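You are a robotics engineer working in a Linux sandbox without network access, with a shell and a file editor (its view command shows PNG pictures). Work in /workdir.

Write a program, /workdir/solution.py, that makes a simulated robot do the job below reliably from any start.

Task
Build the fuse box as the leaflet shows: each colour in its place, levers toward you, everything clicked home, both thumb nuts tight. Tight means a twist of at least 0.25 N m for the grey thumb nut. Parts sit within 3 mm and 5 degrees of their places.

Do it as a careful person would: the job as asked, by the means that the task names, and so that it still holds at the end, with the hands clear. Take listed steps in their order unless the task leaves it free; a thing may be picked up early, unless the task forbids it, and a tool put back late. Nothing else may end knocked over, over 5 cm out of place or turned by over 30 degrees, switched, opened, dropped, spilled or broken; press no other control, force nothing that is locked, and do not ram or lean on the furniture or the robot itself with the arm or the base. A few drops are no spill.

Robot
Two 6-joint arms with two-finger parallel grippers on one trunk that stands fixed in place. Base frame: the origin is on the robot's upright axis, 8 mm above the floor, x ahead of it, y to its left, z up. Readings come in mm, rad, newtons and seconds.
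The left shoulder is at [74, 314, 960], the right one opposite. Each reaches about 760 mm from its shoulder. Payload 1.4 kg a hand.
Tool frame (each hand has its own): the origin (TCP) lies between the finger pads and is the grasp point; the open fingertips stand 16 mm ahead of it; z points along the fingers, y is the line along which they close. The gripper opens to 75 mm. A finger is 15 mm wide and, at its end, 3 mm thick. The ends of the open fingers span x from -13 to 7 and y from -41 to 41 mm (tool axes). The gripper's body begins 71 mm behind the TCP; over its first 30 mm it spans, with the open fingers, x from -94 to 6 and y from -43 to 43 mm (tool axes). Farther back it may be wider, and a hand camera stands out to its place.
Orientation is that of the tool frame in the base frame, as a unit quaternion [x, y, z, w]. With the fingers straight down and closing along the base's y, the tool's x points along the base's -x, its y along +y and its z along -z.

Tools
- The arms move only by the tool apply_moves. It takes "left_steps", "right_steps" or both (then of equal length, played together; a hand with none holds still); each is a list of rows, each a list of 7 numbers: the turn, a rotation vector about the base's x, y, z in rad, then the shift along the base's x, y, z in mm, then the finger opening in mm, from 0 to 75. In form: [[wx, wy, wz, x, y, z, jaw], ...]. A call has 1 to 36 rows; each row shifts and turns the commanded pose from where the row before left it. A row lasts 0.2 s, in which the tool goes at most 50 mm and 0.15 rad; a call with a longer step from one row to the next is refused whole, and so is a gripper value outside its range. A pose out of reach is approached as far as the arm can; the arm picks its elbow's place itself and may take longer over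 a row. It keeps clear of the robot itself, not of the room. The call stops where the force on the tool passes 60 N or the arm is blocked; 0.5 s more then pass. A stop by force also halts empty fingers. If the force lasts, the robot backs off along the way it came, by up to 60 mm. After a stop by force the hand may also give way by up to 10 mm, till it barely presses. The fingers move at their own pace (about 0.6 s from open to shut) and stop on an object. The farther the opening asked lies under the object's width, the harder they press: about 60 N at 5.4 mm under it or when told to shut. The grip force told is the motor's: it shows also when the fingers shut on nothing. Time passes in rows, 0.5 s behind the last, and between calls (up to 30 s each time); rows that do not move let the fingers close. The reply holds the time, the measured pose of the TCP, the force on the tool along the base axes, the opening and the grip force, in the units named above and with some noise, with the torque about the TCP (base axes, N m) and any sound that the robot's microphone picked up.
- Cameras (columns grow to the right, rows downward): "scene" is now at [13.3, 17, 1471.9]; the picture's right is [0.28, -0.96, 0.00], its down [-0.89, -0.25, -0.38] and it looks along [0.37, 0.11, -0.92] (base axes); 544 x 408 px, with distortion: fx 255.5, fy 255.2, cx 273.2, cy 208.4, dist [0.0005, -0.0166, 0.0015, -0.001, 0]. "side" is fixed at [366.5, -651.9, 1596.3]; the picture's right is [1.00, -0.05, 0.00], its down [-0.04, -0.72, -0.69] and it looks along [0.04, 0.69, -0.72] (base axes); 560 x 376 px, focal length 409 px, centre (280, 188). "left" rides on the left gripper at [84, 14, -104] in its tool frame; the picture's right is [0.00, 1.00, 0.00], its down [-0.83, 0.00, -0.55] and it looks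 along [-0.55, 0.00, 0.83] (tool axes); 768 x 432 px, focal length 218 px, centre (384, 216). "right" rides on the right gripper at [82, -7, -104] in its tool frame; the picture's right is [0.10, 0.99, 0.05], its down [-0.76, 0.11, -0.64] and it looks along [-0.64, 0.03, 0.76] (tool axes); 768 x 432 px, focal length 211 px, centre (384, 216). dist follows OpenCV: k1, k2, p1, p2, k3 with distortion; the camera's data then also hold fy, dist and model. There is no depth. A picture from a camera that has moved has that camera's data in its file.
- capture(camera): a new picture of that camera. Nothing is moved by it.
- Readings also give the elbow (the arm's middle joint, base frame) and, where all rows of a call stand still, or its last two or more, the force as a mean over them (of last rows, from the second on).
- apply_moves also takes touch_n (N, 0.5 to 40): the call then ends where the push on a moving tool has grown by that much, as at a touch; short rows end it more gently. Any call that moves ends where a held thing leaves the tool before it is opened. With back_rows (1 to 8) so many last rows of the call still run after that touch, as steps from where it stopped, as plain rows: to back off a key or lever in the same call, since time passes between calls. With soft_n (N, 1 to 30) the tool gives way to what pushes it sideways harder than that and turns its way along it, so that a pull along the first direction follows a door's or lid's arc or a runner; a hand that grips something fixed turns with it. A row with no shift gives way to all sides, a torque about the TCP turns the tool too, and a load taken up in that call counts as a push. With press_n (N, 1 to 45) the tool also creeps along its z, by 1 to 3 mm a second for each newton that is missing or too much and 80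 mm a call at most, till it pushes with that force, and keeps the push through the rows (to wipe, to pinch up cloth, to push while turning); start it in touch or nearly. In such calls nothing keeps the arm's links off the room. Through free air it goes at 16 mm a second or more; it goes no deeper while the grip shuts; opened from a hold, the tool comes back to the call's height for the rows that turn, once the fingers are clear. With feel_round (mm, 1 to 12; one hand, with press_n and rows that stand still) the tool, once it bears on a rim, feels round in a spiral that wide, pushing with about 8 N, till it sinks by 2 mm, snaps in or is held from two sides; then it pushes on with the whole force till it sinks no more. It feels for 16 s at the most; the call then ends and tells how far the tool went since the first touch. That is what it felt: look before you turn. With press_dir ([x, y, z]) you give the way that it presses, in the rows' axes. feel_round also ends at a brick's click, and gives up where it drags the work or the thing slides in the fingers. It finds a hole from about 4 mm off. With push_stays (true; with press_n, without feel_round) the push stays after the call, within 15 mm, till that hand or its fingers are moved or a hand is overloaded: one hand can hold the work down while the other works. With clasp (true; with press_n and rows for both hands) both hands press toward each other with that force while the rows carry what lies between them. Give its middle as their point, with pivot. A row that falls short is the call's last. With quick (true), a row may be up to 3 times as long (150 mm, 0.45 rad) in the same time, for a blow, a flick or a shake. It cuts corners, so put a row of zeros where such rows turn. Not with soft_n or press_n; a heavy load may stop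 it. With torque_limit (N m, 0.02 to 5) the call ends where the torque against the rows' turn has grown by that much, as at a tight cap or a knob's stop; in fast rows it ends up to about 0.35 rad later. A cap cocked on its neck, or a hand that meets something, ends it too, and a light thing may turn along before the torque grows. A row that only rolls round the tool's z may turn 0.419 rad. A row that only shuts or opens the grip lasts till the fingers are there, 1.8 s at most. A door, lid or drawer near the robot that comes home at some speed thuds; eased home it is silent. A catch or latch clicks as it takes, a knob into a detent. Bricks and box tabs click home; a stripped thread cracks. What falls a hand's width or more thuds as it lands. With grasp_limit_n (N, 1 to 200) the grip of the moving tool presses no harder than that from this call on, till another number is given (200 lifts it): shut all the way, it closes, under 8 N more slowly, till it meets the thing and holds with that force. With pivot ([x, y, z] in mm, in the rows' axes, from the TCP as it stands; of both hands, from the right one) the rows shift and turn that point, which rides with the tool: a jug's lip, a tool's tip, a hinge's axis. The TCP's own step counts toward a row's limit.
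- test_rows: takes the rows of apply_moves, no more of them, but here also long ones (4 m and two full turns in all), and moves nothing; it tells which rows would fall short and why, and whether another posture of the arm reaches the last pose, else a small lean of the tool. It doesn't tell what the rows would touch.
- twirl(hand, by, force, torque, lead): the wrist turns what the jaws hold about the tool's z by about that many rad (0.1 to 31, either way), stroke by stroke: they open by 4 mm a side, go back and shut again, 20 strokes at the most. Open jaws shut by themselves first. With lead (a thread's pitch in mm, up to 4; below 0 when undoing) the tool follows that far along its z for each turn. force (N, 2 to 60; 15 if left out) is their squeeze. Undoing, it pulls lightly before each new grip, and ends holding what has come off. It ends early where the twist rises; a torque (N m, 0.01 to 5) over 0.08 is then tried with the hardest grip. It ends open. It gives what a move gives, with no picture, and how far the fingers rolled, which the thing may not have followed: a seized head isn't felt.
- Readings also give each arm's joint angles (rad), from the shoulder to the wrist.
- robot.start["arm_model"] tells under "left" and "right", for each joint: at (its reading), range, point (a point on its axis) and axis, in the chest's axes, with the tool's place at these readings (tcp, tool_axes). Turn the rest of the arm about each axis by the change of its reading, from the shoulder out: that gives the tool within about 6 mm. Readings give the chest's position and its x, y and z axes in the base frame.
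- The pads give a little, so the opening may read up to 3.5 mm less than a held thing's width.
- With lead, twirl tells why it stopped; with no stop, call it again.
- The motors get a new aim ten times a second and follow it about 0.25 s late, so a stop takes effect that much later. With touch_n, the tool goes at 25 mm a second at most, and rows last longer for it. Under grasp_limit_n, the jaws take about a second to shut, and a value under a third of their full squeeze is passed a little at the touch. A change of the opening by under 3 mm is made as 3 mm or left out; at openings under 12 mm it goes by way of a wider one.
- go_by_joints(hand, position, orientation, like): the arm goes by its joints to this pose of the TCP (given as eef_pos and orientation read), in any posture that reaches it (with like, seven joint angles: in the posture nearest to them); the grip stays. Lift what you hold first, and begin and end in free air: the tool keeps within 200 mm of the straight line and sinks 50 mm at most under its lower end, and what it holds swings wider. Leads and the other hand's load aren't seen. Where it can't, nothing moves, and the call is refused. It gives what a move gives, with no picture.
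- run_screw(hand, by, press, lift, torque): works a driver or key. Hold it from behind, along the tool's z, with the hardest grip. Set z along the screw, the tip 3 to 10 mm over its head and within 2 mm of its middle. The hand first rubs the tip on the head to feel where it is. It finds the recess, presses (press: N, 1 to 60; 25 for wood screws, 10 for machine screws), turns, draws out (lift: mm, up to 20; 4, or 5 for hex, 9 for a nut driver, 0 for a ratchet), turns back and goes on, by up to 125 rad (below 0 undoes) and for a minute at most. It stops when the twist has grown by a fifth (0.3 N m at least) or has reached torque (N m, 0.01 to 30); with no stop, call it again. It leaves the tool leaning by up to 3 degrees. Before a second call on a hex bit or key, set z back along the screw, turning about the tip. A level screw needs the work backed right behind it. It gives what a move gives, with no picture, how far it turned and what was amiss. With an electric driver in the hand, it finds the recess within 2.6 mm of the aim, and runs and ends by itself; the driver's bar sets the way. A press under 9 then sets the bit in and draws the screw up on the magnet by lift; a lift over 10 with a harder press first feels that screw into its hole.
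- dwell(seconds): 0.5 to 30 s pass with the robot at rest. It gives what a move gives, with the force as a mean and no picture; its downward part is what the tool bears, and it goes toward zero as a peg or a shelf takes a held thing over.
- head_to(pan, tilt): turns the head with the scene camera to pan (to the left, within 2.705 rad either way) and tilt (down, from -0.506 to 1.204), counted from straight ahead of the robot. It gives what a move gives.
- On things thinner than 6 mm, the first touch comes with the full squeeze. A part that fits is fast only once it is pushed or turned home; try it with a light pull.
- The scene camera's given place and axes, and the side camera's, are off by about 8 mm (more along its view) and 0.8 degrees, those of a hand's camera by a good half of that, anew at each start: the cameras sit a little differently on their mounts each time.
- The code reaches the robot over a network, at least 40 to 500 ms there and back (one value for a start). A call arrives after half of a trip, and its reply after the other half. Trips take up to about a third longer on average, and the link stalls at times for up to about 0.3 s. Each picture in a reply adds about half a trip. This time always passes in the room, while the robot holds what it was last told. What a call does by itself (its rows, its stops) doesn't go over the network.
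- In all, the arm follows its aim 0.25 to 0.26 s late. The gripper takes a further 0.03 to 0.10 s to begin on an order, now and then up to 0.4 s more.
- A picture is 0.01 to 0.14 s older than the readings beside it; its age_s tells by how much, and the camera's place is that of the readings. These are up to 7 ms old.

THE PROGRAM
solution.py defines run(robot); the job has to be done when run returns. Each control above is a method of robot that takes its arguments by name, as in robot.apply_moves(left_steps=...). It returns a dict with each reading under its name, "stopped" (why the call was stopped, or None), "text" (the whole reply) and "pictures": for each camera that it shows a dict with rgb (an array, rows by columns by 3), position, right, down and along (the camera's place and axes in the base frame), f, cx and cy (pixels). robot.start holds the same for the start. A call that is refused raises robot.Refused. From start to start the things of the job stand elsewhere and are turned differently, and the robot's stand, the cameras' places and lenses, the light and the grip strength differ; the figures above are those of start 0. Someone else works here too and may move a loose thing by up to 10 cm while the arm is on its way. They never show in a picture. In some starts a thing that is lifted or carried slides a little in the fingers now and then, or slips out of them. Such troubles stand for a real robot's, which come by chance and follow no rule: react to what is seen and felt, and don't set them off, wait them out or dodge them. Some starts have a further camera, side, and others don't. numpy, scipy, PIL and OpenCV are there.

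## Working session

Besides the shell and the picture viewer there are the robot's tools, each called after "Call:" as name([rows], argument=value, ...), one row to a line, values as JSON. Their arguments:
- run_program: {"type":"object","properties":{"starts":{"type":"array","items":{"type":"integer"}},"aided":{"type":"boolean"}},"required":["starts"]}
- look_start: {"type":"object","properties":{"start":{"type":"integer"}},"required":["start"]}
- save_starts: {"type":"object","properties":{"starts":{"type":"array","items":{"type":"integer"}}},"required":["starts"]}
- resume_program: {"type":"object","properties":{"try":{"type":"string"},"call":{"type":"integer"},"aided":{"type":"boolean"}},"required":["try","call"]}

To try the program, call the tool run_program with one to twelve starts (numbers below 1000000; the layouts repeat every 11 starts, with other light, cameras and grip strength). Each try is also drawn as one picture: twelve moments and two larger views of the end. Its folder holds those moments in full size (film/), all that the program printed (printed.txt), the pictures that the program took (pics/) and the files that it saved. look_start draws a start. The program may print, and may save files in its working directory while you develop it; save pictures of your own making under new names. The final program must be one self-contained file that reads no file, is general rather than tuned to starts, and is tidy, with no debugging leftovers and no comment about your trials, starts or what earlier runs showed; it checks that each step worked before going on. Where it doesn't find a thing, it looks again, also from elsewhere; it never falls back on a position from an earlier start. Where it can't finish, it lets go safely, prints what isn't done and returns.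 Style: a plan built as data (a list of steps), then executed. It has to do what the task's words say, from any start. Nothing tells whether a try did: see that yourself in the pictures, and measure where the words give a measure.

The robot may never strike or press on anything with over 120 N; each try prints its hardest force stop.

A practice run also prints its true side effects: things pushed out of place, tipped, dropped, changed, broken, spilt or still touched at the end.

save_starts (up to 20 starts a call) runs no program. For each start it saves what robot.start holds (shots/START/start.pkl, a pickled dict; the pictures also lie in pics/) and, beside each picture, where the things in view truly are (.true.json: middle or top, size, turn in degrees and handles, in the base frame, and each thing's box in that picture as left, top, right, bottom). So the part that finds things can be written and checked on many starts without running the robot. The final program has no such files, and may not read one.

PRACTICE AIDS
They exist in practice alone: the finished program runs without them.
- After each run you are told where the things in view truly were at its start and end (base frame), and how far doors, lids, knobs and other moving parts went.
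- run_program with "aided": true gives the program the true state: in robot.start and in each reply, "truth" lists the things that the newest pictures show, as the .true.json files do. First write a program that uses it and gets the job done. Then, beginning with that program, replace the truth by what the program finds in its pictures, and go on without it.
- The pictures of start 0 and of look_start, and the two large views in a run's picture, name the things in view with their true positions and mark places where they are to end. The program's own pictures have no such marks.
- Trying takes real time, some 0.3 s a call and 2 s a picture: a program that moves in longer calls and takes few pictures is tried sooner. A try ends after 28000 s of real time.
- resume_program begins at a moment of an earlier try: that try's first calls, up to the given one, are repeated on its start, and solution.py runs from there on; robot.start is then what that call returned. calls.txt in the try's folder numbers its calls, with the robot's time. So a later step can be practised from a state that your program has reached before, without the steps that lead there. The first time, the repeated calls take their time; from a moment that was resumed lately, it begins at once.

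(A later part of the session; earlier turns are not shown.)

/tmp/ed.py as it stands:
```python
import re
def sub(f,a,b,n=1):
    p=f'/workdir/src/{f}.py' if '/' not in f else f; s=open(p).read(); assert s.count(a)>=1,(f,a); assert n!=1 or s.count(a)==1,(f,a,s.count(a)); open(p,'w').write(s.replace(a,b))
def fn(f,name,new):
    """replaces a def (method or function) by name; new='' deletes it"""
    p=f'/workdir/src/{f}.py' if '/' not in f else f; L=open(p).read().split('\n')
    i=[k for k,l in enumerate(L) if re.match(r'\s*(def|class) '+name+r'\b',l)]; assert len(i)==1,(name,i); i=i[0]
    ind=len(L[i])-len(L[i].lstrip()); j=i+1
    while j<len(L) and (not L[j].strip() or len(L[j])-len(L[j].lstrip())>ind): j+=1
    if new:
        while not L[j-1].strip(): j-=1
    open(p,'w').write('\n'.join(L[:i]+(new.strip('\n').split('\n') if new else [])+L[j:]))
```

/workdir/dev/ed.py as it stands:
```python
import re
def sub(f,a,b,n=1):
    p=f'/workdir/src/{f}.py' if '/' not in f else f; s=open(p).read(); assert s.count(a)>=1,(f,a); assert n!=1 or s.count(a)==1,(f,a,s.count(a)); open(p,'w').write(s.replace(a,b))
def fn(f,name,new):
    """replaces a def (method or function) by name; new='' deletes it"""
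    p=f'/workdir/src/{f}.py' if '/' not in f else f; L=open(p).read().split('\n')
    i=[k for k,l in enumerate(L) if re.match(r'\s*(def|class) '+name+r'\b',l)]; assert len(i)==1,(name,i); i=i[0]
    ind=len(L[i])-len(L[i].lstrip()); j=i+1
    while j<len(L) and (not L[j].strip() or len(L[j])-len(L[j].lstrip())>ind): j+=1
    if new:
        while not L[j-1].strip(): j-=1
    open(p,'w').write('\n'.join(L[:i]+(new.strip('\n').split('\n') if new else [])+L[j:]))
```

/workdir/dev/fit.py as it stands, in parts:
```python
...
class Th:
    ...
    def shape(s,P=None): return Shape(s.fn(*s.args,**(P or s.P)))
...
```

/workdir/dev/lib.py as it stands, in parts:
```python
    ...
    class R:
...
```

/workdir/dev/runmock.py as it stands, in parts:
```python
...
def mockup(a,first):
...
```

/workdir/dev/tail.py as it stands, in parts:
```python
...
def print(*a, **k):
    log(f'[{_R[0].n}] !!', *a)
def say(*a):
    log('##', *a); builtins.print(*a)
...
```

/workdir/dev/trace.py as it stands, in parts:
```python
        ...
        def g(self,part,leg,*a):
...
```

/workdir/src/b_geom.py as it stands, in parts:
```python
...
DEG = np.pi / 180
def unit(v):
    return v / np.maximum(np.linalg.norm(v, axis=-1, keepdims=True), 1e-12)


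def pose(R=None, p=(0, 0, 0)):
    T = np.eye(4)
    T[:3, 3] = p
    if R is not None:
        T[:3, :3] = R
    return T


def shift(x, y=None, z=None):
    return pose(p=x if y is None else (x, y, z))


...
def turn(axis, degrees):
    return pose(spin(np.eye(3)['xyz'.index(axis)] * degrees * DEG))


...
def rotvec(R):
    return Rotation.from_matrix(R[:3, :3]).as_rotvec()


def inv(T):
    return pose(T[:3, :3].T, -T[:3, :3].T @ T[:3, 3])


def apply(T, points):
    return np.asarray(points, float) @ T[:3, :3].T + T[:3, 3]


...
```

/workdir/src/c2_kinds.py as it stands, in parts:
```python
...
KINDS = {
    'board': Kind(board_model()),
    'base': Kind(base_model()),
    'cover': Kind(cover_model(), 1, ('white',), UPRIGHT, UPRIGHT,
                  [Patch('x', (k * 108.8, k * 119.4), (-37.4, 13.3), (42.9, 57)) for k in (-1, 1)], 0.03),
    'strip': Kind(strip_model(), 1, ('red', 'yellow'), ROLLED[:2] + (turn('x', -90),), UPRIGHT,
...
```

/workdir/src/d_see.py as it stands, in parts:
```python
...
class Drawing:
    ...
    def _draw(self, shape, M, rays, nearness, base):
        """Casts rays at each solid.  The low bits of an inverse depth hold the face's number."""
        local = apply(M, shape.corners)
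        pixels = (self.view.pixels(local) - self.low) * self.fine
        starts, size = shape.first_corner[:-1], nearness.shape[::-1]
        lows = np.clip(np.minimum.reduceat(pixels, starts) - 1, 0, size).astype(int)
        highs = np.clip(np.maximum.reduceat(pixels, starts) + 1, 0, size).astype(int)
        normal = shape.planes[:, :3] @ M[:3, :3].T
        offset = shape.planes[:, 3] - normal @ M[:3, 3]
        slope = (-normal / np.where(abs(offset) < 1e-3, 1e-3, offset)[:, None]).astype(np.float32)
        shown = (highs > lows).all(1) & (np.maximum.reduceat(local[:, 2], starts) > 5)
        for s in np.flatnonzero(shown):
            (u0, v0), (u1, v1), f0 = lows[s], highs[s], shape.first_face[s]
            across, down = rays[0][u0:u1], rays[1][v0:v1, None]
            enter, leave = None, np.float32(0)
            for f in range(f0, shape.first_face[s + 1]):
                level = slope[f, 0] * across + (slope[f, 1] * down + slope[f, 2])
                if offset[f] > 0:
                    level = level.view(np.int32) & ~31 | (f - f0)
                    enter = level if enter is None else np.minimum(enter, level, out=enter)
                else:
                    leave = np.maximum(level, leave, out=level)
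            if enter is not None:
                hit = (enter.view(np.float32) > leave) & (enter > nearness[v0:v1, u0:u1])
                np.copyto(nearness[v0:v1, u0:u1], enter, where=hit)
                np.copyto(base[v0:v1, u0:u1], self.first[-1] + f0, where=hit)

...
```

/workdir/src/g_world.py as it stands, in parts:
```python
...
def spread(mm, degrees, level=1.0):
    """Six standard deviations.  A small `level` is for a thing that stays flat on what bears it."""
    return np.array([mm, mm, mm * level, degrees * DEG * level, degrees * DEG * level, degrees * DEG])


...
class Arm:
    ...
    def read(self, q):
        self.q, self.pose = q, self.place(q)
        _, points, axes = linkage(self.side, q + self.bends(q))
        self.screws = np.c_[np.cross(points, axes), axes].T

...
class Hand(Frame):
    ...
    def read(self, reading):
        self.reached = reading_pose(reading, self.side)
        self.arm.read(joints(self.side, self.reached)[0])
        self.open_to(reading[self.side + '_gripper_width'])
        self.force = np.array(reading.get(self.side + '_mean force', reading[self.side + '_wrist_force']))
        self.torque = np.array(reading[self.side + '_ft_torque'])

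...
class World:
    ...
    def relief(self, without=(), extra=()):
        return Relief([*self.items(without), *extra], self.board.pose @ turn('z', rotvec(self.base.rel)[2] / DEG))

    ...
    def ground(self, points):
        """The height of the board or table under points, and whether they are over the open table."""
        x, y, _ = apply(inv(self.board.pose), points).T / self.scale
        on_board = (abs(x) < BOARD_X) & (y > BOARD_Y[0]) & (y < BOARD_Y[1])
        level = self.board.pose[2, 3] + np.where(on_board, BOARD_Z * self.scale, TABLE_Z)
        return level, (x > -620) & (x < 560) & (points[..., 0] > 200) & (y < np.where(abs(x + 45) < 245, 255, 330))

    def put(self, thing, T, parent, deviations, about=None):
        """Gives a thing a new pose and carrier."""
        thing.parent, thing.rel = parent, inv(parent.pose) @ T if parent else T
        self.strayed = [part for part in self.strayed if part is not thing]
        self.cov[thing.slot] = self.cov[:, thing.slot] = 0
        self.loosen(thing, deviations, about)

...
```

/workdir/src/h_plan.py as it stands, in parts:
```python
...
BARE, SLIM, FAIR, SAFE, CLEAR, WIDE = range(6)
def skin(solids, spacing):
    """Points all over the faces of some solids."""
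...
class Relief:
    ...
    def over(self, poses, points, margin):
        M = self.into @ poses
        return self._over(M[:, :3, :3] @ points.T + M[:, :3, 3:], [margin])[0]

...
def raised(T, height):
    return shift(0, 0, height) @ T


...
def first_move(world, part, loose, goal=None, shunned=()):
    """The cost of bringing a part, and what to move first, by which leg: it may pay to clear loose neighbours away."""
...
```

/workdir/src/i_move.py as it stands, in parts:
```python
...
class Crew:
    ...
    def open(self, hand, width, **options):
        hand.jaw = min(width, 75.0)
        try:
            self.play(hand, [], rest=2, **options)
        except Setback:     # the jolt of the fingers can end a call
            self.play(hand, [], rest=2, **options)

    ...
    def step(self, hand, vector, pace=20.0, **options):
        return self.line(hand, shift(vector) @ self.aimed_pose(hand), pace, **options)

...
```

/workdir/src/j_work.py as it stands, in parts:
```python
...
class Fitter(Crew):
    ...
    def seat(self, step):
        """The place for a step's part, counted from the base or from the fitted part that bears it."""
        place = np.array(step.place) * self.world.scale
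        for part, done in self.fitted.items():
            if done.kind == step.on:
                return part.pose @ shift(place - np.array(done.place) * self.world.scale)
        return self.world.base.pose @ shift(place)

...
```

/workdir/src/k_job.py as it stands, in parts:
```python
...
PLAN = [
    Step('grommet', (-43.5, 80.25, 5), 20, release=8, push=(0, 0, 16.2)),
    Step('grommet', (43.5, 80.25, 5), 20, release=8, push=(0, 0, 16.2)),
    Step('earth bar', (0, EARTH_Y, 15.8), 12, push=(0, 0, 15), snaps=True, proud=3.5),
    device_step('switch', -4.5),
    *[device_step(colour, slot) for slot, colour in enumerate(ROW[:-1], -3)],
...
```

View /workdir/v/a.png

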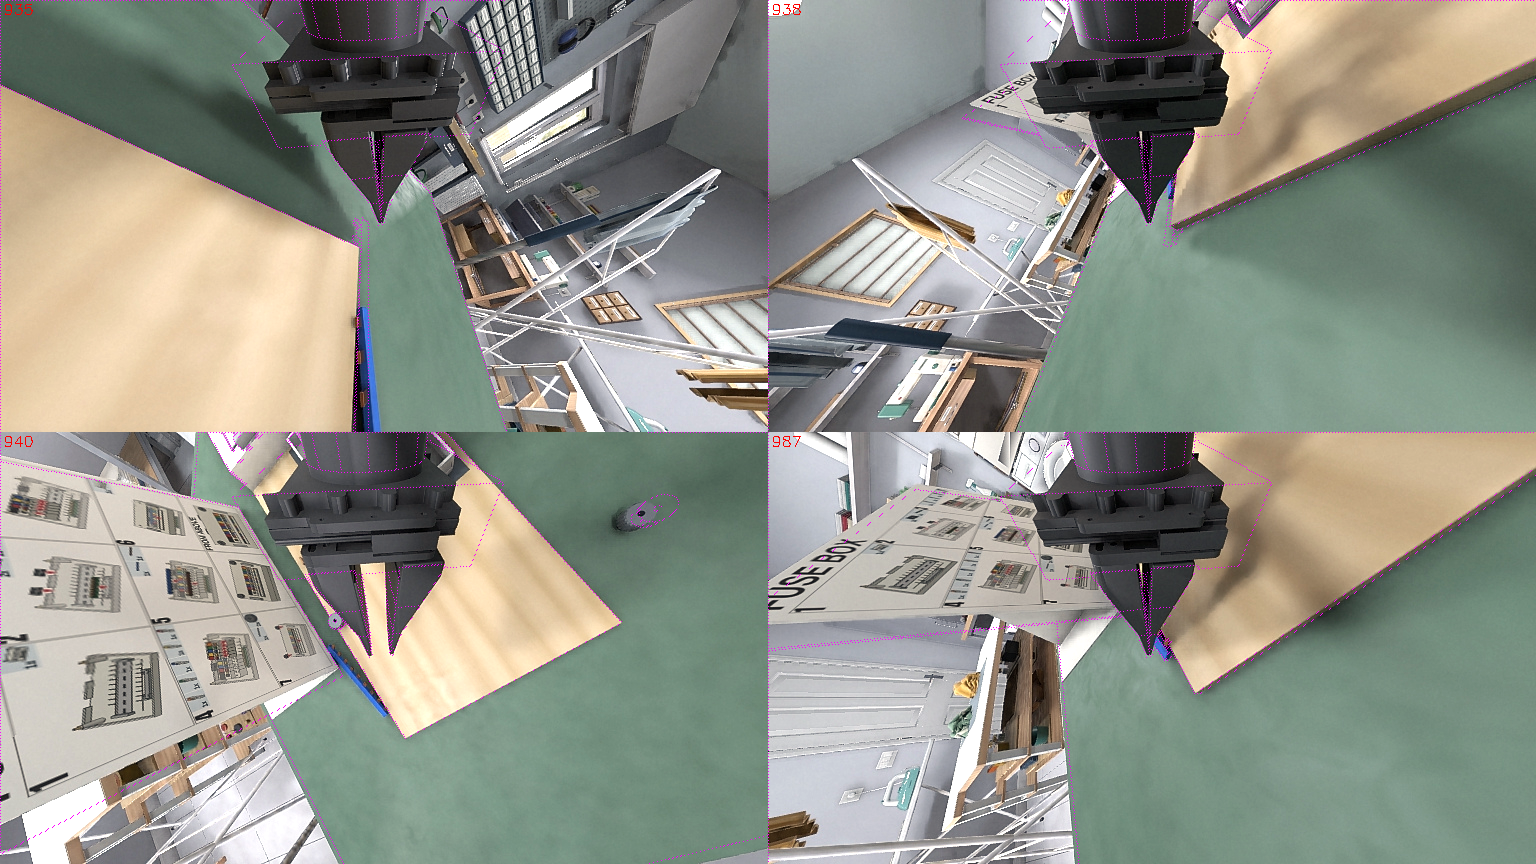

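```bash
cd /workdir && ls dev exp; cat dev/flat.py; cat dev/runmock.py; cat src/c2_kinds.py
```

```text
dev:
ba.py
base.py
build.py
bundle.py
c9_0.pkl
c9_1.pkl
c9_10.pkl
c9_2.pkl
c9_3.pkl
c9_4.pkl
c9_5.pkl
c9_6.pkl
c9_7.pkl
c9_8.pkl
c9_9.pkl
cache9.py
cal.pkl
cal2.pkl
cal9.py
ckpt.py
col1.pkl
col10.pkl
col3.pkl
col4.pkl
col6.pkl
col7.pkl
col9.py
comp.py
comp2.py
data8.py
det.py
det8.py
det9.py
ed.py
f9_0.pkl
f9_1.pkl
f9_10.pkl
f9_2.pkl
f9_3.pkl
f9_4.pkl
f9_5.pkl
f9_6.pkl
f9_7.pkl
f9_8.pkl
f9_9.pkl
far.py
find0.py
fit.py
fit8.py
flat.py
found1.pkl
found10.pkl
found3.pkl
found4.pkl
found6.pkl
found7.pkl
gauge.py
init8.py
jumps.py
kin.py
lib.py
lib_old.py
mk.sh
mock.py
models0.py
ms.sh
nuts.py
others.py
params.pkl
plan_map.py
presses.py
q.py
rec.py
refit.py
rf11_4.pkl
rf11_9.pkl
rf12_4.pkl
rf12_7.pkl
riv.py
riv2.py
riv3.py
runmock.py
simple.py
simple2.py
st1.pkl
st10.pkl
st3.pkl
st4.pkl
st6.pkl
st7.pkl
st_33.pkl
st_34.pkl
st_35.pkl
st_36.pkl
st_37.pkl
st_38.pkl
st_39.pkl
st_41.pkl
st_42.pkl
st_43.pkl
st_52.pkl
stray.py
stray2.py
stray3.py
sv
sv.py
svr.py
tail.py
tr.sh
trace.py
tune.py

exp:
all.py
all2.py
e1.py
e2.py
mix.py
room.py
import sys; ARGS=sys.argv[1:]; sys.argv=['x']
exec(open('/workdir/dev/runmock.py').read())
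def trial(a,seed,kind,verbose=False):
    F,M=mockup(a,13+(kind=='blue busbar')); W=F.world; g=np.random.default_rng(seed); p=[p for p in W.parts if p.kind==kind][0]; R=W.relief([p])
    while True:
        T=turn('z',g.normal()*16)@turn('x',g.choice([-90,90]))@shift(-p.shape.middle)
        c=np.array([g.normal()*25,(133 if kind[1]=='r' else 175)+g.normal()*20,0]); T=W.board.pose@shift(c)@T; C=apply(T,p.shape.corners)
        lv=W.ground(C)[0]; T=raised(T,lv.max()-C[:,2].min())
        if np.ptp(lv)<1 and R.over(T[None],skin(p.shape.solids,3),BARE).min()>-.5: break
    W.put(p,T,W.board,spread(1,1)); step=[s for s in PLAN if s.kind==kind][0]; out=[]; t=time.time()
    head=f"{a} {seed} {kind[:5]} {c[:2].round()} {np.degrees(np.arctan2(*(inv(W.board.pose)@T)[1::-1,0])):.0f}"
    for _ in range(9):
        loose=[q for q in W.parts if q.rel is not None and q not in F.fitted]
        cost,q,leg=first_move(W,p,loose,F.seat(step))
        if verbose: print(say(F,q,leg))
        if not leg: out.append('NONE'); break
        if q is not p: out.append(q.kind[:6]); q.rel=None
        elif leg.action=='drag':
            out.append('d%s%.0f'%(((apply(leg.way,p.centre)-p.centre)@W.board.pose[:3,:2]).round().astype(int).tolist(),rotvec(leg.way)[2]/DEG)); W.put(p,leg.way@leg.pose,W.board,spread(1,1))
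        else: out.append('pick'); break
    print(head,' '.join(out),'%.0fs'%(time.time()-t),flush=True); return F,p
if ARGS:
    for a in ARGS:
        for s in range(3): trial(a,s+int(a[-2:])*10,'brown busbar' if s<2 else 'blue busbar')
"""runmock.py SV first last : runs PLAN[first:last] on a mock, earlier parts placed"""
exec(open('/workdir/dev/lib.py').read()); exec(open('/workdir/dev/mock.py').read()); exec(open('/workdir/dev/trace.py').read())
_drag=Fitter.drag; _braced=braced; PEND=[]
def _d(self,part,leg): PEND[:]=[(min((t for t in self.robot.things if t[0]==part.kind),key=lambda t:apart(t[1],part.pose)[0]),raised(leg.way,self.world.ground(apply(leg.way,part.centre))[0]-self.world.ground(part.centre)[0]))]; _drag(self,part,leg)
def braced(*a):
    while PEND and a[3] is not PAD_MIDDLE: t,w=PEND.pop(); t[1]=w@t[1]
    return _braced(*a)
Fitter.drag=_d
def topview(F,name='a',extra=()):
    W=F.world; v=View(dict(rgb=np.zeros((420,1200,3),np.uint8),f=3000,cx=600,cy=290,right=[1,0,0],down=[0,-1,0],along=[0,0,-1],position=[0,0,3000])); v.pose=W.board.pose@v.pose
    return np.clip(Drawing(v,W.items()[:-1]+list(extra)).rgb,0,255).astype(np.uint8)
def mockup(a,first):
    F0=load_state(open(f'/workdir/dev/sv/{a}.ck','rb').read()); W0=F0.world; st=int(a.split('_')[1])
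    M=Mock(st%11,dict(scale=W0.scale,board=W0.board.pose,parts=[],leaflet=W0.leaflet_rel)); F=Fitter(M); W=F.world
    W.correct(np.r_[W0.scale-1,np.zeros(STATES-1)]); W.put(W.board,W0.board.pose,None,spread(0,0)); W.put(W.base,W0.board.pose,W.board,spread(0,0)); W.doubt(); W.cov*=.02; W.fix_scale(); W.leaflet_rel=W0.leaflet_rel
    for p,q in zip(W.parts,W0.parts):
        if q.rel is not None: W.put(p,q.pose,W.board,spread(1,1))
        if q.rel is not None and flat_pose(W,p) is not None: W.put(p,flat_pose(W,p),W.board,spread(1,1))
    for step in PLAN[:first]:
        p=[p for p in W.parts if p.kind==step.kind and p not in F.fitted][0]; F.fitted[p]=step; W.put(p,F.seat(step),W.base,spread(.3,.3))
    M.things=[[p.kind,p.pose.copy()]+[1]*(p in F.fitted) for p in W.parts if p.rel is not None]
    return F,M
if len(sys.argv)>3:
  first,last=map(int,sys.argv[1:3])
  for a in sys.argv[3:]:
    F,M=mockup(a,first); t=time.time()
    for step in PLAN[first:last]:
        if not F.bring(step): print('FAILED',step.kind)
    print('start',a,'calls',M.calls,'pics',M.pics,'time',round(time.time()-t),flush=True)


@dataclass
class Patch:
    """A box on a part whose two sides along `axis` can be pinched."""
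    axis: str
    x: object
    y: object
    z: object
    cost: float = 0.0
    skews: str = ''         # an axis about which the fingers may be askew at first, as the part will follow
    fussy: float = 0.0      # the cost of coming at it diagonally


@dataclass
class Kind:
    solids: list
    count: int = 1
    paints: tuple = ()      # the colours that it is sought by
    rests: tuple = ()       # the ways in which it can lie, upright first
    twins: tuple = ()       # the turns that leave it as it was
    patches: tuple = ()
    heft: float = 0.01      # cost for each mm that it is held off its middle
    lays: tuple = ()        # the ways in which it is safely laid down, if not all of them
    drag: float = 3.0       # the cost of sliding it, which is high if it tips easily
    slants: int = 24        # from how many directions a patch may be approached
    core: float = None      # the height of the middle of its bulk, if thin parts stand out from that
    period: float = None    # the spacing of features that repeat along it

    @cached_property
    def look_alikes(self):
        """The turns about its middle that change it, but leave it in about the same space."""
        shape, found = Shape(self.solids), [np.eye(4)]
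        size, middle = shape.high - shape.low, shift(shape.middle if self.core is None else self.core * UP)
        for R in Rotation.create_group('O').as_matrix():
            known = any(np.allclose((T @ twin)[:3, :3], R, atol=1e-6) for T in found for twin in self.twins)
            if not known and abs(abs(R @ size) - size).max() < 14:
                found.append(middle @ pose(R) @ inv(middle))
        return found[1:]

    def unlikeliness(self, T):
        """Log odds against a pose: things seldom lie on their heads."""
        return 0.5 * (max((T @ twin)[2, 2] for twin in self.twins) < -0.7)


UPRIGHT = (np.eye(4),)
HALF_TURN = UPRIGHT + (turn('z', 180),)
ROLLED = UPRIGHT + (turn('x', 90), turn('x', 180))
TIPPED = UPRIGHT + (turn('y', 90), turn('y', -90))


def device_kind(solids, count, paint, half, slants=24):
    patches = [Patch('y', half, 21.6, (42.6, 64)), Patch('x', half, 21.6, (40, 64), 0.5),
               Patch('x', half, 43.5, (5, 42.6), 1)]
    patches += [Patch('z', half, (k * 21.6, k * 43.5), (0, 42.6), 1) for k in (-1, 1)]
    return Kind(solids, count, (paint,), TIPPED, UPRIGHT, patches, 0.02, (), 12, slants)


def busbar_kind(colour):
    teeth = np.arange(-4, 5) * PITCH
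    patches = [Patch('y', 78.1, 2.8, (0, 11), 0, 'x')]
    patches += [Patch('z', (x - 6, x + 6), 2.8, (-7.7, 11), 1, 'y', 8) for x in teeth[[0, 1, 7, 8]]]
    return Kind(busbar_model(colour), 1, (colour,), ROLLED, HALF_TURN, patches, lays=(turn('x', 90), turn('x', -90)),
                core=5.5, period=PITCH)


KINDS = {
    'board': Kind(board_model()),
    'base': Kind(base_model()),
    'cover': Kind(cover_model(), 1, ('white',), UPRIGHT, UPRIGHT,
                  [Patch('x', (k * 108.8, k * 119.4), (-37.4, 13.3), (42.9, 57)) for k in (-1, 1)], 0.03),
    'strip': Kind(strip_model(), 1, ('red', 'yellow'), ROLLED[:2] + (turn('x', -90),), UPRIGHT,
                  [Patch('y', 95.7, 7.7, (0, 9.8)), Patch('y', 95.7, 7.7, (3, 9.8)), Patch('z', 95.7, 7.7, (0, 9.8))]),
    **{colour: device_kind(breaker_model(colour, top), ROW.count(colour), colour, 8.35)
       for colour, top in dict(blue=69.6, red=70.6, yellow=68.6, green=67.6, orange=66.7).items()},
    'blue busbar': busbar_kind('blue'),
    'brown busbar': busbar_kind('brown'),
    'earth bar': Kind(earth_model(), 1, ('fir',), ROLLED, HALF_TURN,
                      [Patch('y', 53, 5.5, (0, 10.7)), Patch('z', 48.4, 5.5, (0, 15))], period=SCREW_PITCH),
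    'grommet': Kind(grommet_model(), 2, ('black',), ROLLED[:2],
                    HALF_TURN + tuple(shift(0, 0, 16.2) @ turn(axis, 180) for axis in 'xy'),
                    [Patch(axis, 17.2, 5.6, (0, 16.2), cost) for axis, cost in dict(y=0, x=1.5, z=1).items()], drag=12),
    'switch': device_kind(switch_model(), 1, 'white', 17, 48),
    'nut': Kind(nut_model(), 2, ('slate',), ROLLED + (turn('x', 50),), tuple(turn('z', a) for a in range(0, 360, 15)),
                [Patch('y', 5, 13, (6.3, 17))], 0.1, TIPPED, 20, 90, 11.6),
}
```

```bash
cd /workdir && for d in runs/02[4-9]_* runs/03*; do f=$d/trace.txt; [ -f $f ] || continue; echo "$(basename $d) $(grep -B1 -e 'slipped out' -e 'left the tool' $f | grep -v '^--' | awk '{ if ($2=="!!") printf "!"; else printf " %s%s-%s-%s", $1,$2,$3,$4}' | cut -c1-200)"; done
```

```text
025_start33 
025_start37 
025_start41  [316]red-fit-c0.0!
025_start43 
026_start34 
026_start35 
026_start36 !!
026_start38  [2117]cover-lay-c10.9!!
026_start39  [713]blue-fit-c0.0!!
026_start42  [622]orange-pick-c3.9!! [883]blue-busbar-hand_over!!
026_start52 !!
028_start55 
028_start56 !!
028_start58  [1024]blue-busbar-hand_over!!
028_start59 
028_start60 
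028_start62 
028_start65 
029_start68 
029_start69 
029_start71 
029_start72  [580]blue-lay-c0.0!! [866]orange-pick-c9.9!!
029_start73 
029_start74 
029_start75 
030_start76  [314]red-fit-c0.0!!
030_start77 
030_start78 
030_start80  [1010]cover-pick-c4.6!! [1296]blue-busbar-hand_over!!
030_start81 
030_start84 
030_start85 
031_start87 
031_start90 !!
031_start91 
031_start93 
031_start94 
031_start95 
031_start97  [688]brown-busbar-lay!!
```

```bash
cd /workdir && grep -n -B3 -A3 'left the tool' runs/031_start90/trace.txt | cut -c1-170; ./q "
L=loadlog(31,90); calls(L,1074,1092)
L=loadlog(31,94); calls(L,200,216,'residual'); moves(L,'residual')
show(L,[cap(L,n)['n'] for n in (204,212,216,228)],win=(134,0,634,280),s=1,mode='over')" | cut -c1-190
```

```text
78-[1064] !! nut [-0.14  0.26  0.05] [ 4. -0.  2.] 25.4 False [-2.6,-0.0,20.6] [-24.8,176.5,2.2] [-4.2,4.7,0.1] [-0.2,-0.0,0.4]
79-[1069] !! nut [-0.17  0.14  0.07] [ 5. -1.  1.] 25.7 False [-2.7,-0.0,21.0] [-25.0,176.6,2.3] [-4.2,4.8,0.1] [-0.2,-0.0,0.5]
80-[1075] !! nut [-0.09  0.08  0.18] [ 4. -0.  1.] 25.7 False [-2.6,-0.1,21.4] [-24.8,176.7,2.0] [-4.7,5.0,0.1] [-0.2,-0.0,0.5]
81:[1082] !! nut: stopped in row 17 (left hand): the held thing left the tool
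82-[1100] !! nut [-0.12 -0.04  0.28] [7. 0. 2.] 25.7 True [-2.8,-0.2,21.6] [-23.8,176.5,2.0] [-5.3,5.3,0.0] [-0.3,-0.1,0.5]
83-[1125] !! final [0.0, 0.0, 0.0, np.float64(0.33), np.float64(0.3), np.float64(0.28), np.float64(0.3), np.float64(0.35), np.float64(0.28), np.float64(0.34), np.float64(
84-[1130] nut pick c3.0 l at[0,0,12] yy z[-0.6,0.0,-0.8] sk0 lean36
1074 l 26 [4.1, -0.2, -1.1]  -> [499.0, 263.1, 838.1] F [4, 0, 1] w 25.7 
1075 l 2 [0.0, 0.0, 0.0]  -> [498.0, 263.8, 838.2] F [2, 0, 0] w 45.6 
1076 l 25 [-4.9, 1.1, 0.9]  -> [493.1, 263.8, 838.6] F [6, 0, -1] w 45.6 
1077 cap l  base 0.00
1078 l 2 [0.0, 0.0, 0.0] {'grasp_limit_n': 18} -> [494.0, 264.5, 838.4] F [2, 0, 0] w 25.4 
1079 l 26 [4.9, -0.8, -1.3]  -> [516.8, 263.3, 837.8] F [8, -1, -1] w 1.2 stopped in row 17 (left hand): the held thing left the tool; the commanded pose is now the measured one
1080 l 2 [0.0, 0.0, 0.0]  -> [515.0, 263.9, 836.9] F [3, 0, 0] w 45.2 
1081 r 4 [-2.4, -6.6, -8.6]  -> [420.4, 30.9, 837.0] F [0, -1, 8] w 0.0 
1082 l 16 [-266.1, 267.0, 132.7]  -> [247.6, 531.7, 969.8] F [2, 3, 1] w 45.2 
1083 r 2 [0.0, 0.0, 0.0]  -> [420.3, 30.9, 837.1] F [-3, -2, 9] w 0.0 
1084 r 5 [2.0, 6.1, 18.7]  -> [419.2, 27.9, 845.1] F [-5, -3, 0] w 0.0 
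1085 cap r  base 0.67
1086 r 2 [-0.1, 3.9, -1.6]  -> [420.5, 31.5, 843.5] F [-4, -3, 0] w 0.0 
1087 r 2 [-0.9, 0.3, 0.1]  -> [418.7, 32.1, 842.2] F [1, 1, 0] w 0.0 
1088 r 3 [0.1, 0.0, -7.0]  -> [418.3, 31.9, 838.9] F [-3, -3, 3] w 0.0 
1089 r 5 [0.0, 0.0, -4.0]  -> [417.8, 32.1, 838.1] F [-4, -4, 7] w 0.0 
1090 r 5 [-0.3, -8.0, -9.0]  -> [417.9, 31.3, 836.2] F [-1, -4, 13] w 0.0 
1091 r 5 [1.6, -9.2, -9.1]  -> [418.0, 30.4, 834.8] F [0, -1, 18] w 0.0 
1092 l 14 [243.7, -267.3, -110.9]  -> [489.8, 265.2, 859.1] F [-4, 0, 0] w 45.2 
200 cap l [601, 426, 759] y-17 t90 [741, 777] base 0.40
201 l 2 [2.6, -0.4, -7.2]  -> [579.9, 436.9, 801.1] F [-4, -1, 0] w 54.0 
202 cap l [601, 426, 759] y-17 t90 [741, 777] base 0.40
203 l 2 [0.2, -0.6, -0.3]  -> [581.0, 436.4, 800.9] F [-2, 0, 1] w 54.0 
204 l 2 [-0.6, -0.3, -0.1]  -> [581.1, 436.1, 801.0] F [0, 0, 1] w 54.0 
205 l 4 [-0.0, -0.0, -18.1]  -> [585.9, 437.8, 789.1] F [-7, -2, 6] w 53.9 
206 cap l [608, 426, 759] y-18 t90 [741, 777] base 0.33
207 l 4 [-0.4, 0.1, 25.9]  -> [580.1, 435.8, 806.1] F [-1, -1, -1] w 54.0 
208 l 5 [-1.4, 0.9, -0.7]  -> [578.2, 437.0, 805.7] F [3, 1, -2] w 54.0 
209 cap l [608, 426, 759] y-19 t90 [741, 777] base 0.37
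210 l 2 [6.7, 0.6, -3.6]  -> [585.2, 437.6, 803.4] F [-3, -1, 1] w 54.0 
211 cap l [608, 426, 759] y-19 t90 [741, 777] base 0.33
212 l 5 [-0.0, -0.0, -30.2]  -> [598.8, 436.0, 788.6] F [-4, -1, 10] w 54.0 
213 cap l [621, 425, 759] y-16 t90 [741, 777] base 0.00
214 l 5 [-1.2, 0.5, 36.2]  -> [584.6, 435.5, 808.0] F [0, 0, -1] w 54.0 
215 l 5 [-1.4, 0.7, -3.7]  -> [582.6, 436.9, 804.6] F [4, 2, -2] w 54.0 
216 cap l [621, 425, 759] y-17 t90 [741, 777] base 0.00
3 [601.0, 426.0, 759.0] -17.0 90 [741.0, 777.0]
206 [608.0, 426.0, 759.0] -18.0 90 [741.0, 777.0]
213 [621.0, 425.0, 759.0] -16.0 90 [741.0, 777.0]
235 [611.0, 423.0, 761.0] 10.0 87 [740.0, 781.0]
237 [302.0, 227.0, 775.0] 101.0 2 [737.0, 813.0]
254 [305.0, 215.0, 769.0] 101.0 0 [732.0, 806.0]
267 [306.0, 209.0, 787.0] 102.0 2 [749.0, 824.0]
269 [480.0, 153.0, 821.0] -79.0 2 [783.0, 858.0]
274 [482.0, 149.0, 800.0] -79.0 0 [763.0, 837.0]
278 [483.0, 151.0, 796.0] -79.0 1 [759.0, 834.0]
289 [482.0, 153.0, 789.0] -79.0 1 [752.0, 826.0]
600 [484.0, 153.0, 788.0] -79.0 0 [751.0, 825.0]
1127 [484.0, 155.0, 788.0] -79.0 0 [751.0, 825.0]
```

View /workdir/v/a.png

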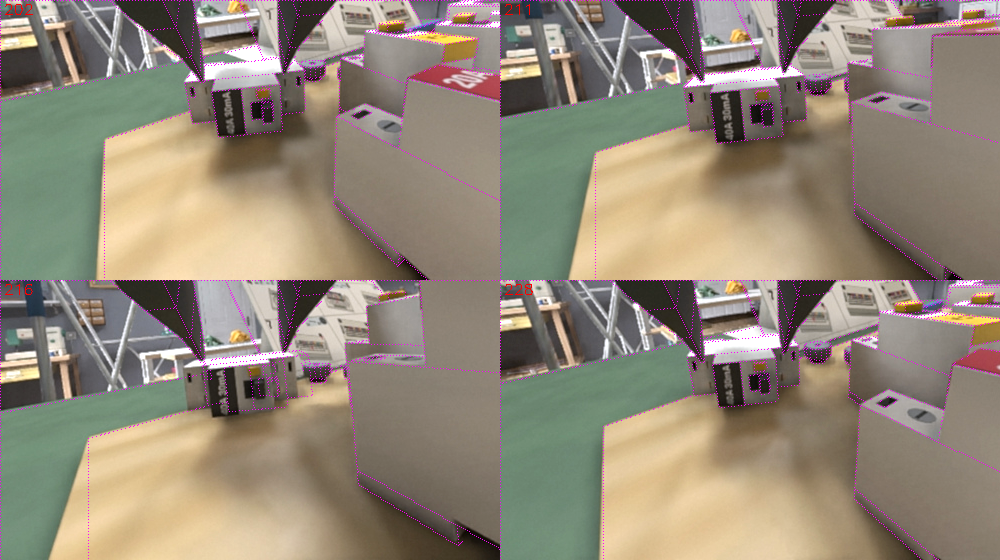

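```bash
cd /workdir && python3 - <<'E'
exec(open('dev/ed.py').read())
sub('d_see', """        lows = np.clip(np.minimum.reduceat(pixels, starts) - 1, 0, size).astype(int)
        highs = np.clip(np.maximum.reduceat(pixels, starts) + 1, 0, size).astype(int)
""", """        behind = np.repeat(np.minimum.reduceat(local[:, 2:], starts) < 0, np.diff(shape.first_corner), axis=0)
        beyond = np.where(behind, local[:, :2] * 1e6, pixels)       # a solid that passes the camera runs out of the picture
        lows = np.clip(np.minimum.reduceat(np.minimum(pixels, beyond), starts) - 1, 0, size).astype(int)
        highs = np.clip(np.maximum.reduceat(np.maximum(pixels, beyond), starts) + 1, 0, size).astype(int)
""")
E
cat > dev/anyway.py <<'E'
import sys; ARGS=sys.argv[1:]; sys.argv=['x']
exec(open('/workdir/dev/runmock.py').read())
def trial(a,seed,idx,verbose=False):
    F,M=mockup(a,idx); W=F.world; g=np.random.default_rng(seed); step=PLAN[idx]; kind=step.kind
    P=[p for p in W.parts if p.kind==kind and p not in F.fitted and p.rel is not None]; p=P[0]; R=W.relief([p]); K=KINDS[kind]; r=g.integers(len(K.rests)); A,B=p.centre,F.seat(step)[:3,3]
    for _ in range(3000):
        T=turn('z',g.uniform(0,360))@K.rests[r]@shift(-p.shape.middle)
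        c=apply(inv(W.board.pose),A+(B-A)*g.uniform(0,1))*[1,1,0]+g.normal(size=3)*[25,25,0]; T=W.board.pose@shift(c)@T; C=apply(T,p.shape.corners)
        lv=W.ground(C)[0]; T=raised(T,lv.max()-C[:,2].min())
        if np.ptp(lv)<1 and R.over(T[None],skin(p.shape.solids,3),BARE).min()>-.5: break
    else: return
    W.put(p,T,W.board,spread(1,1)); out=[]; t=time.time()
    head=f"{a} {seed} {idx} {kind[:7]} r{r} {c[:2].round()} {np.degrees(np.arctan2(*(inv(W.board.pose)@T@inv(K.rests[r]))[1::-1,0])):.0f}"
    for _ in range(9):
        loose=[q for q in W.parts if q.rel is not None and q not in F.fitted]
        cost,q,leg=first_move(W,p,loose,raised(F.seat(step),step.release))
        if not leg:
            cost,q,leg=first_move(W,p,loose); out.append('nogoal')
        if verbose: print(say(F,q,leg))
        if not leg: out.append('NONE'); break
        if q is not p: out.append(q.kind[:6]); q.rel=None
        elif leg.action=='drag':
            out.append('d%s%.0f'%(((apply(leg.way,p.centre)-p.centre)@W.board.pose[:3,:2]).round().astype(int).tolist(),rotvec(leg.way)[2]/DEG)); W.put(p,leg.way@leg.pose,W.board,spread(1,1))
        else: out.append('pick%.0f'%cost); break
    print(head,' '.join(out),'%.0fs'%(time.time()-t),flush=True); return F,p
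for a in ARGS:
    for s,idx in enumerate((1,2,3,4,8,12,13,14,15,16,16,17,17,18,18,18)): trial(a,s+int(a[-2:])*100,idx)
E
export OMP_NUM_THREADS=1; (timeout 560 python3 dev/anyway.py 30_76 30_78 30_84 > /tmp/a1.txt 2>&1 & timeout 560 python3 dev/anyway.py 30_80 30_81 30_85 > /tmp/a2.txt 2>&1; wait); cat /tmp/a1.txt /tmp/a2.txt | wc -l;  cat /tmp/a1.txt /tmp/a2.txt | grep -v -E '[0-9] pick[12]?[0-9] '
```

```text
94
30_80 8000 1 grommet r0 [210.  99.] 141 cover pick3 6s
30_81 8107 14 blue bu r2 [ 11. 135.] 161 pick41 1s
30_85 8504 8 red r1 [-249.   74.] -138 orange pick12 6s
30_85 8507 14 blue bu r1 [ 15. 132.] 161 pick36 1s
```

```bash
cd /workdir && sed -n '/^class Relief/,/^class Leg/p' src/h_plan.py; sed -n 1,30p src/h_plan.py
```

```text
class Relief:
    """The heights of some items over a grid of 1 mm, grown by each of the margins."""

    def __init__(self, items, frame):
        self.into = inv(frame)
        corners = np.vstack([apply(self.into @ T, shape.corners) for shape, T in items])
        self.into = shift(*(20 - np.floor(corners.min(0)[:2])), 0) @ self.into
        heights = np.full((np.ptp(corners, axis=0)[:2] + 42).astype(int), -1e4, np.float32)
        for shape, T in items:
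            corners, planes = apply(self.into @ T, shape.corners), shape.planes @ inv(self.into @ T)
            for s in range(len(shape.solids)):
                self._raise(heights, corners[slice(*shape.first_corner[s:s + 2])],
                            planes[slice(*shape.first_face[s:s + 2])])
        self.grown = [cv2.dilate(heights, np.ones((2 * aside + 1,) * 2, np.uint8)) + up for aside, up in MARGINS]

    @staticmethod
    def _raise(heights, corners, planes):
        (x0, y0, _), (x1, y1, _) = corners.min(0).astype(int), corners.max(0).astype(int) + 2
        x, y = np.ogrid[x0:x1, y0:y1]
        outline = cv2.convexHull(corners[:, :2].astype(np.float32))[:, 0]
        top = np.full((x1 - x0, y1 - y0), corners[:, 2].max(), np.float32)
        for a, b, c, d in planes[planes[:, 2] > 0.2]:
            np.minimum(top, -a / c * x - (b * y + d) / c, out=top)
        for (ax, ay), (bx, by) in zip(outline, np.roll(outline, -1, 0)):
            top[(bx - ax) * (y - ay) < (by - ay) * (x - ax)] = -1e4
        np.maximum(heights[x0:x1, y0:y1], top, out=heights[x0:x1, y0:y1])

    def _over(self, points, margins):
        """For each margin, the heights over it of points given by pose, axis and point."""
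        rows, columns = self.grown[0].shape
        x, y = (np.clip(points[:, k] + 0.5, 0, top - 1).astype(np.int32) for k, top in enumerate((rows, columns)))
        cell = x * columns + y
        return [points[:, 2] - self.grown[m].take(cell) for m in margins]

    def over(self, poses, points, margin):
        M = self.into @ poses
        return self._over(M[:, :3, :3] @ points.T + M[:, :3, 3:], [margin])[0]

    def cost(self, poses, openings, least=BARE):
        """How tight it is for a hand at each pose: zero if it is well clear, infinite if it would touch."""
        M, openings = (self.into @ poses)[:, :3].astype(np.float32), np.broadcast_to(np.float32(openings), len(poses))
        cost = np.zeros(len(poses))
        for points, rate, margins in hand_points():
            left = np.flatnonzero(np.isfinite(cost))
            places = M[left, :, :3] @ points + M[left, :, 3:] + (M[left, :, 1] * openings[left, None])[..., None] * rate
            touch, tight, near = (h.min(1) for h in self._over(places, [max(m, least) for m in margins]))
            cost[left] += np.where(touch < 0, np.inf, 1.5 * (tight < 0) + 0.7 * (near < 0))
        for side in SIDES:
            left = np.flatnonzero(np.isfinite(cost))
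            cost[left[self.over(motor_poses(side, poses[left]), WRIST_MOTOR, max(SAFE, least)).min(1) < 0]] = np.inf
        return cost


TIP = 14.8
PAD = np.array([[-5.9, TIP], [5.8, TIP], [7.6, 1.8], [-17.5, 1.8]])     # its outline in the tool's x and z
PAD_MIDDLE = np.array([-1.5, 0, 8.5])


class Grasps:
    """The ways to hold a kind of part: tool poses in its frame, with widths, openings and costs."""

    def __init__(self, kind, scale):
        self.shape = Shape(kind.solids, scale)
        found = [grasp for patch in kind.patches for grasp in self._on_patch(patch, scale, kind.slants)]
        self.poses, self.widths, self.skews, self.costs = map(np.array, zip(*found))
        self.openings = np.maximum(self.widths + 9, 15)
        self.points = self.poses[:, :3] @ [*PAD_MIDDLE, 1]
        self.costs += kind.heft * np.linalg.norm(self.points - self.shape.middle, axis=1)

    @staticmethod
    def _on_patch(patch, scale, slants):
        ranges = np.array([span(patch.x), span(patch.y), span(patch.z)]) * scale
        axis = 'xyz'.index(patch.axis)
        plane, width = [(axis + 1) % 3, (axis + 2) % 3], np.ptp(ranges[axis])
        pad = np.mgrid[-17:8, -0.5:TIP:1].reshape(2, -1).T
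        pad = pad[(pad[:, 0] > 0.9 * pad[:, 1] - 19.1) & (pad[:, 0] < 7.9 - 0.14 * pad[:, 1])]
        sizes = np.ptp(ranges[plane], axis=1)
        enough = min(70, 0.25 * sizes.prod(), 5 * sizes.min())
        for angle, sign in itertools.product(np.arange(slants) * 2 * np.pi / slants, (-1, 1)):
            y, z = sign * np.eye(3)[axis], [np.cos(angle), np.sin(angle)] @ np.eye(3)[plane]
            R = np.c_[np.cross(y, z), y, z]
            choices = []
            for k in plane:
                size, ahead = np.ptp(ranges[k]), np.sign(z[k])
                count = 1 if size < 36 else 3 if size < 90 else 7
                spots = ranges[k].mean() + (np.arange(count) - count // 2) * (size - 16) / max(count - 1, 1)
                choices.append(list(spots - R[k] @ PAD_MIDDLE))
                if size < 36 and abs(z[k]) > 0.2:
                    lead = (ahead * PAD @ R[k, ::2]).max()
                    depths = [size - 0.7, size - 2.5] if size < 15 else [7, 9, 11, 15] + [24] * int(abs(z[k]) < 0.8)
                    choices[-1] += [ranges[k].mean() + ahead * (depth - size / 2 - lead) for depth in depths]
            for place in itertools.product(*choices):
                on = pad @ R[plane][:, ::2].T + place
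                on = on[((on > ranges[plane, 0]) & (on < ranges[plane, 1])).all(1)]
                if len(on) >= enough:
                    G = pose(R, ranges.mean(1))
                    G[plane, 3] = place
                    yield G, width, patch.skews, patch.cost + patch.fussy * np.sin(2 * angle) ** 2 + 150 / len(on)

    @cache
    def _open(self, up):
        R = pose(Rotation.align_vectors([UP], [up])[0].as_matrix())
        return np.isfinite(Relief([(self.shape, R)], np.eye(4)).cost(R @ self.poses, self.openings))

    def askew(self, T, degrees):
        """Tool poses and openings for a part at T, swung about a line through the pads where that is allowed."""
        tools, pads = T @ self.poses, apply(T, self.points)
        for axis, direction in zip('xy', T[:3].T):
            some = self.skews == axis
            tools[some, :3, :3] = spin(direction * degrees * DEG) @ tools[some, :3, :3]
        tools[:, :3, 3] = pads - tools[:, :3, :3] @ PAD_MIDDLE
        return tools, self.openings + (self.skews == 'y') * 14 * abs(np.tan(degrees * DEG))

    def open_at(self, T):
        """Which grasps can be reached from above, as far as the part itself goes, when it has this pose."""
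        k = np.argmax(abs(T[2, :3]))
        return self._open(tuple(np.eye(3)[k] * np.sign(T[2, k]))) & (self.poses[:, :3, 2] @ T[2, :3] < -0.2)


@cache
def grasps_of(kind, scale):
    return Grasps(KINDS[kind], scale)


def note_slide(part):
    """Tells whether a part sits in the fingers otherwise than planned, and if so, plans with it as it sits."""
    distance, angle = apart(inv(part.rel) @ shift(PAD_MIDDLE), part.hold @ shift(PAD_MIDDLE))
    if slid := distance > 4 or angle > 7:
        part.hold = inv(part.rel)
    return slid


def flat_pose(world, part):
    """A part's pose, set exactly on the ground, if it is seen to lie there on its broadest face."""
    T, size = part.pose, part.shape.high - part.shape.low
    normal = T[:3, size.argmin()] * np.sign(T[2, size.argmin()])
    centre = np.r_[part.centre[:2], world.ground(part.centre)[0] + size.min() / 2]
    flat = pose(spin(np.cross(normal, UP)) @ T[:3, :3], centre) @ shift(-part.shape.middle)
    return flat if normal[2] > 0.98 and abs(apply(flat - T, part.shape.corners)[:, 2]).max() < 5 else None


def raised(T, height):
    return shift(0, 0, height) @ T


def reach_cost(hand, poses):
    q, margin = hand.reach(poses)
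    return np.where((margin > 1) & (np.sin(q[..., 4]) > 0.3), 10 / np.maximum(margin, 1), np.inf)


BALLS = np.array([[-2, 0, 5, 16], [-10, 0, -20, 23], [-20, 0, -50, 33], [-38, 0, -86, 69], [-42, 0, -160, 66],
                  [80, 0, -105, 28]], float)     # centres and radii of balls that hold a hand


def hand_balls(poses):
    return [(poses[:, :3] @ [x, y, z, 1], radius) for x, y, z, radius in BALLS]


def arm_balls(side, poses):
    _, points, axes = linkage(side, joints(side, poses)[0])
    forearm = [(points[:, 2] + k / 5 * (points[:, 3] - points[:, 2]), radius) for k, radius in enumerate((75, 55, 50, 58, 78, 82))]
    return hand_balls(poses) + forearm + [(points[:, 4] - 60 * axes[:, 4], 60)]


def least_gap(first, second):
    """The least distance between two sets of balls, for each pair of their poses."""
    return np.min([cdist(a, b) - r - s for a, r in first for b, s in second], axis=0)


@dataclass
class Leg:


# --------------------------------------------------------------------------------------------
# Free space, grasps and routes
# --------------------------------------------------------------------------------------------

MARGINS = ((1, 0), (2, 0), (4, 0), (7, 2), (8, 8), (16, 16))       # aside and up
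BARE, SLIM, FAIR, SAFE, CLEAR, WIDE = range(6)


def skin(solids, spacing):
    """Points all over the faces of some solids."""
    points = []
    for low, high, _ in solids:
        sides = [(low[i - 1], low[i], high[i], high[i - 1]) for i in range(len(low))]
        for a, b, c, d in sides + [ring[::len(ring) // 4] for ring in (low, high)]:
            u, v = (np.linspace(0, 1, int(np.linalg.norm(ends, axis=1).max() / spacing) + 2)
                    for ends in ([b - a, c - d], [d - a, c - b]))
            u, v = u[:, None, None], v[:, None]
            points.append(((a + u * (b - a)) * (1 - v) + (d + u * (c - d)) * v).reshape(-1, 3))
    return np.unique(np.vstack(points).round(1), axis=0).astype(np.float32)


@cache
def hand_points():
    """Groups of points on a shut hand: where, how they move with the opening, and which margins they want."""
    body = [block((-94, 6), 43, (-101, -71), 'hand'), block((0, 85), 15, (-121, -110), 'hand'),
            *moved(shift(85, 0, -105) @ turn('y', -36), [block(11, 23, (-24, -2), 'hand')]),
            drum(-44, 0, 29, (-130, -101), 'hand', 8), drum(-44, 0, 42, (-205, -130), 'hand', 8)]
    groups = [(skin(fingers_model(0, [0]), 3), 0.5, (BARE, SLIM, FAIR)),
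```

```bash
cd /workdir && cat > dev/inbox.py <<'E'
import sys; ARGS=sys.argv[1:]; sys.argv=['x']
exec(open('/workdir/dev/runmock.py').read())
def fall(R,p,T,g):
    S=skin(p.shape.solids,3)-p.shape.middle; S=S[::len(S)//2500+1]
    def drop(P):
        P=P.copy(); P[:,2,3]-=R.over(P,S,BARE).min(1); return P
    T=drop(T[None])[0]
    for it in range(120):
        st=g.normal(size=(40,6))*np.r_[1.2,1.2,0,np.full(3,1.6/p.shape.radius)]*g.uniform(.2,1,(40,1)); P=np.tile(T,(40,1,1))
        P[:,:3,:3]=Rotation.from_rotvec(st[:,3:]).as_matrix()@P[:,:3,:3]; P[:,:3,3]+=st[:,:3]; P=drop(P); k=P[:,2,3].argmin()
        if P[k,2,3]<T[2,3]-.005: T=P[k]
    return T@shift(-p.shape.middle)
def trial(a,seed,idx,verbose=False):
    F,M=mockup(a,idx); W=F.world; g=np.random.default_rng(seed); step=PLAN[idx]; kind=step.kind
    P=[p for p in W.parts if p.kind==kind and p not in F.fitted and p.rel is not None]; p=P[0]; R=W.relief([p]); A,B=p.centre,F.seat(step)[:3,3]
    c=B+unit(A-B)*g.uniform(0,130)+g.normal(size=3)*[10,10,0]; c[2]=1000
    T=shift(c)@pose(W.base.pose[:3,:3])@turn('z',g.normal()*25)@turn('y',g.normal()*12)@turn('x',g.normal()*6); T=fall(R,p,T,g)
    W.put(p,T,W.board,spread(1,1)); out=[]; t=time.time()
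    head=f"{a} {seed} {idx} {kind[:7]} {apply(inv(W.base.pose),p.centre).round()} up{T[2,:3].round(1)}"
    for _ in range(9):
        loose=[q for q in W.parts if q.rel is not None and q not in F.fitted]
        cost,q,leg=first_move(W,p,loose,raised(F.seat(step),step.release))
        if not leg:
            cost,q,leg=first_move(W,p,loose); out.append('nogoal')
        if not leg: out.append('NONE'); break
        if verbose: print(say(F,q,leg))
        if q is not p: out.append(q.kind[:6]); q.rel=None
        elif leg.action=='drag':
            out.append('d%s%.0f'%(((apply(leg.way,p.centre)-p.centre)@W.board.pose[:3,:2]).round().astype(int).tolist(),rotvec(leg.way)[2]/DEG)); W.put(p,leg.way@leg.pose,W.board,spread(1,1))
        else: out.append('pick%.0f'%cost); break
    print(head,' '.join(out),'%.0fs'%(time.time()-t),flush=True); return F,p
for a in ARGS:
    for s,idx in enumerate(range(19)): trial(a,s+int(a[-2:])*100,idx)
E
export OMP_NUM_THREADS=1; (timeout 560 python3 dev/inbox.py 30_76 30_78 30_84 > /tmp/a1.txt 2>&1 & timeout 560 python3 dev/inbox.py 30_80 30_81 30_85 > /tmp/a2.txt 2>&1; wait); cat /tmp/a1.txt /tmp/a2.txt | wc -l;  cat /tmp/a1.txt /tmp/a2.txt | grep -v -E '\] pick[12]?[0-9] '
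```

```text
114
30_76 7613 13 brown b [-19.  23.  76.] up[ 0.  -0.9  0.3] d[40, 0]0 pick47 3s
30_76 7618 18 nut [ -3. 110.   6.] up[0. 0. 1.] d[20, 0]0 nogoal NONE 398s
30_80 8001 1 grommet [132.  65.   6.] up[-0.  0.  1.] d[0, -80]0 pick11 1s
30_80 8009 9 yellow [-53.  80.  33.] up[-0.8 -0.5  0.2] d[-20, 0]0 pick21 3s
30_80 8011 11 green [-42.  95.  25.] up[-0.9 -0.  -0.4] d[-160, 0]0 d[0, -80]0 pick19 7s
30_80 8013 13 brown b [ 8. 59.  9.] up[0.  0.9 0.4] nogoal NONE 5s
30_85 8501 1 grommet [76. 70. 13.] up[-0.  0.  1.] d[0, -20]0 pick1 1s
30_85 8514 14 blue bu [ 12. 164.   5.] up[ 0.  -0.6  0.8] nut d[0, -5]-6 d[-200, 0]0 d[-100, 0]0 d[0, -200]0 pick3 65s
```

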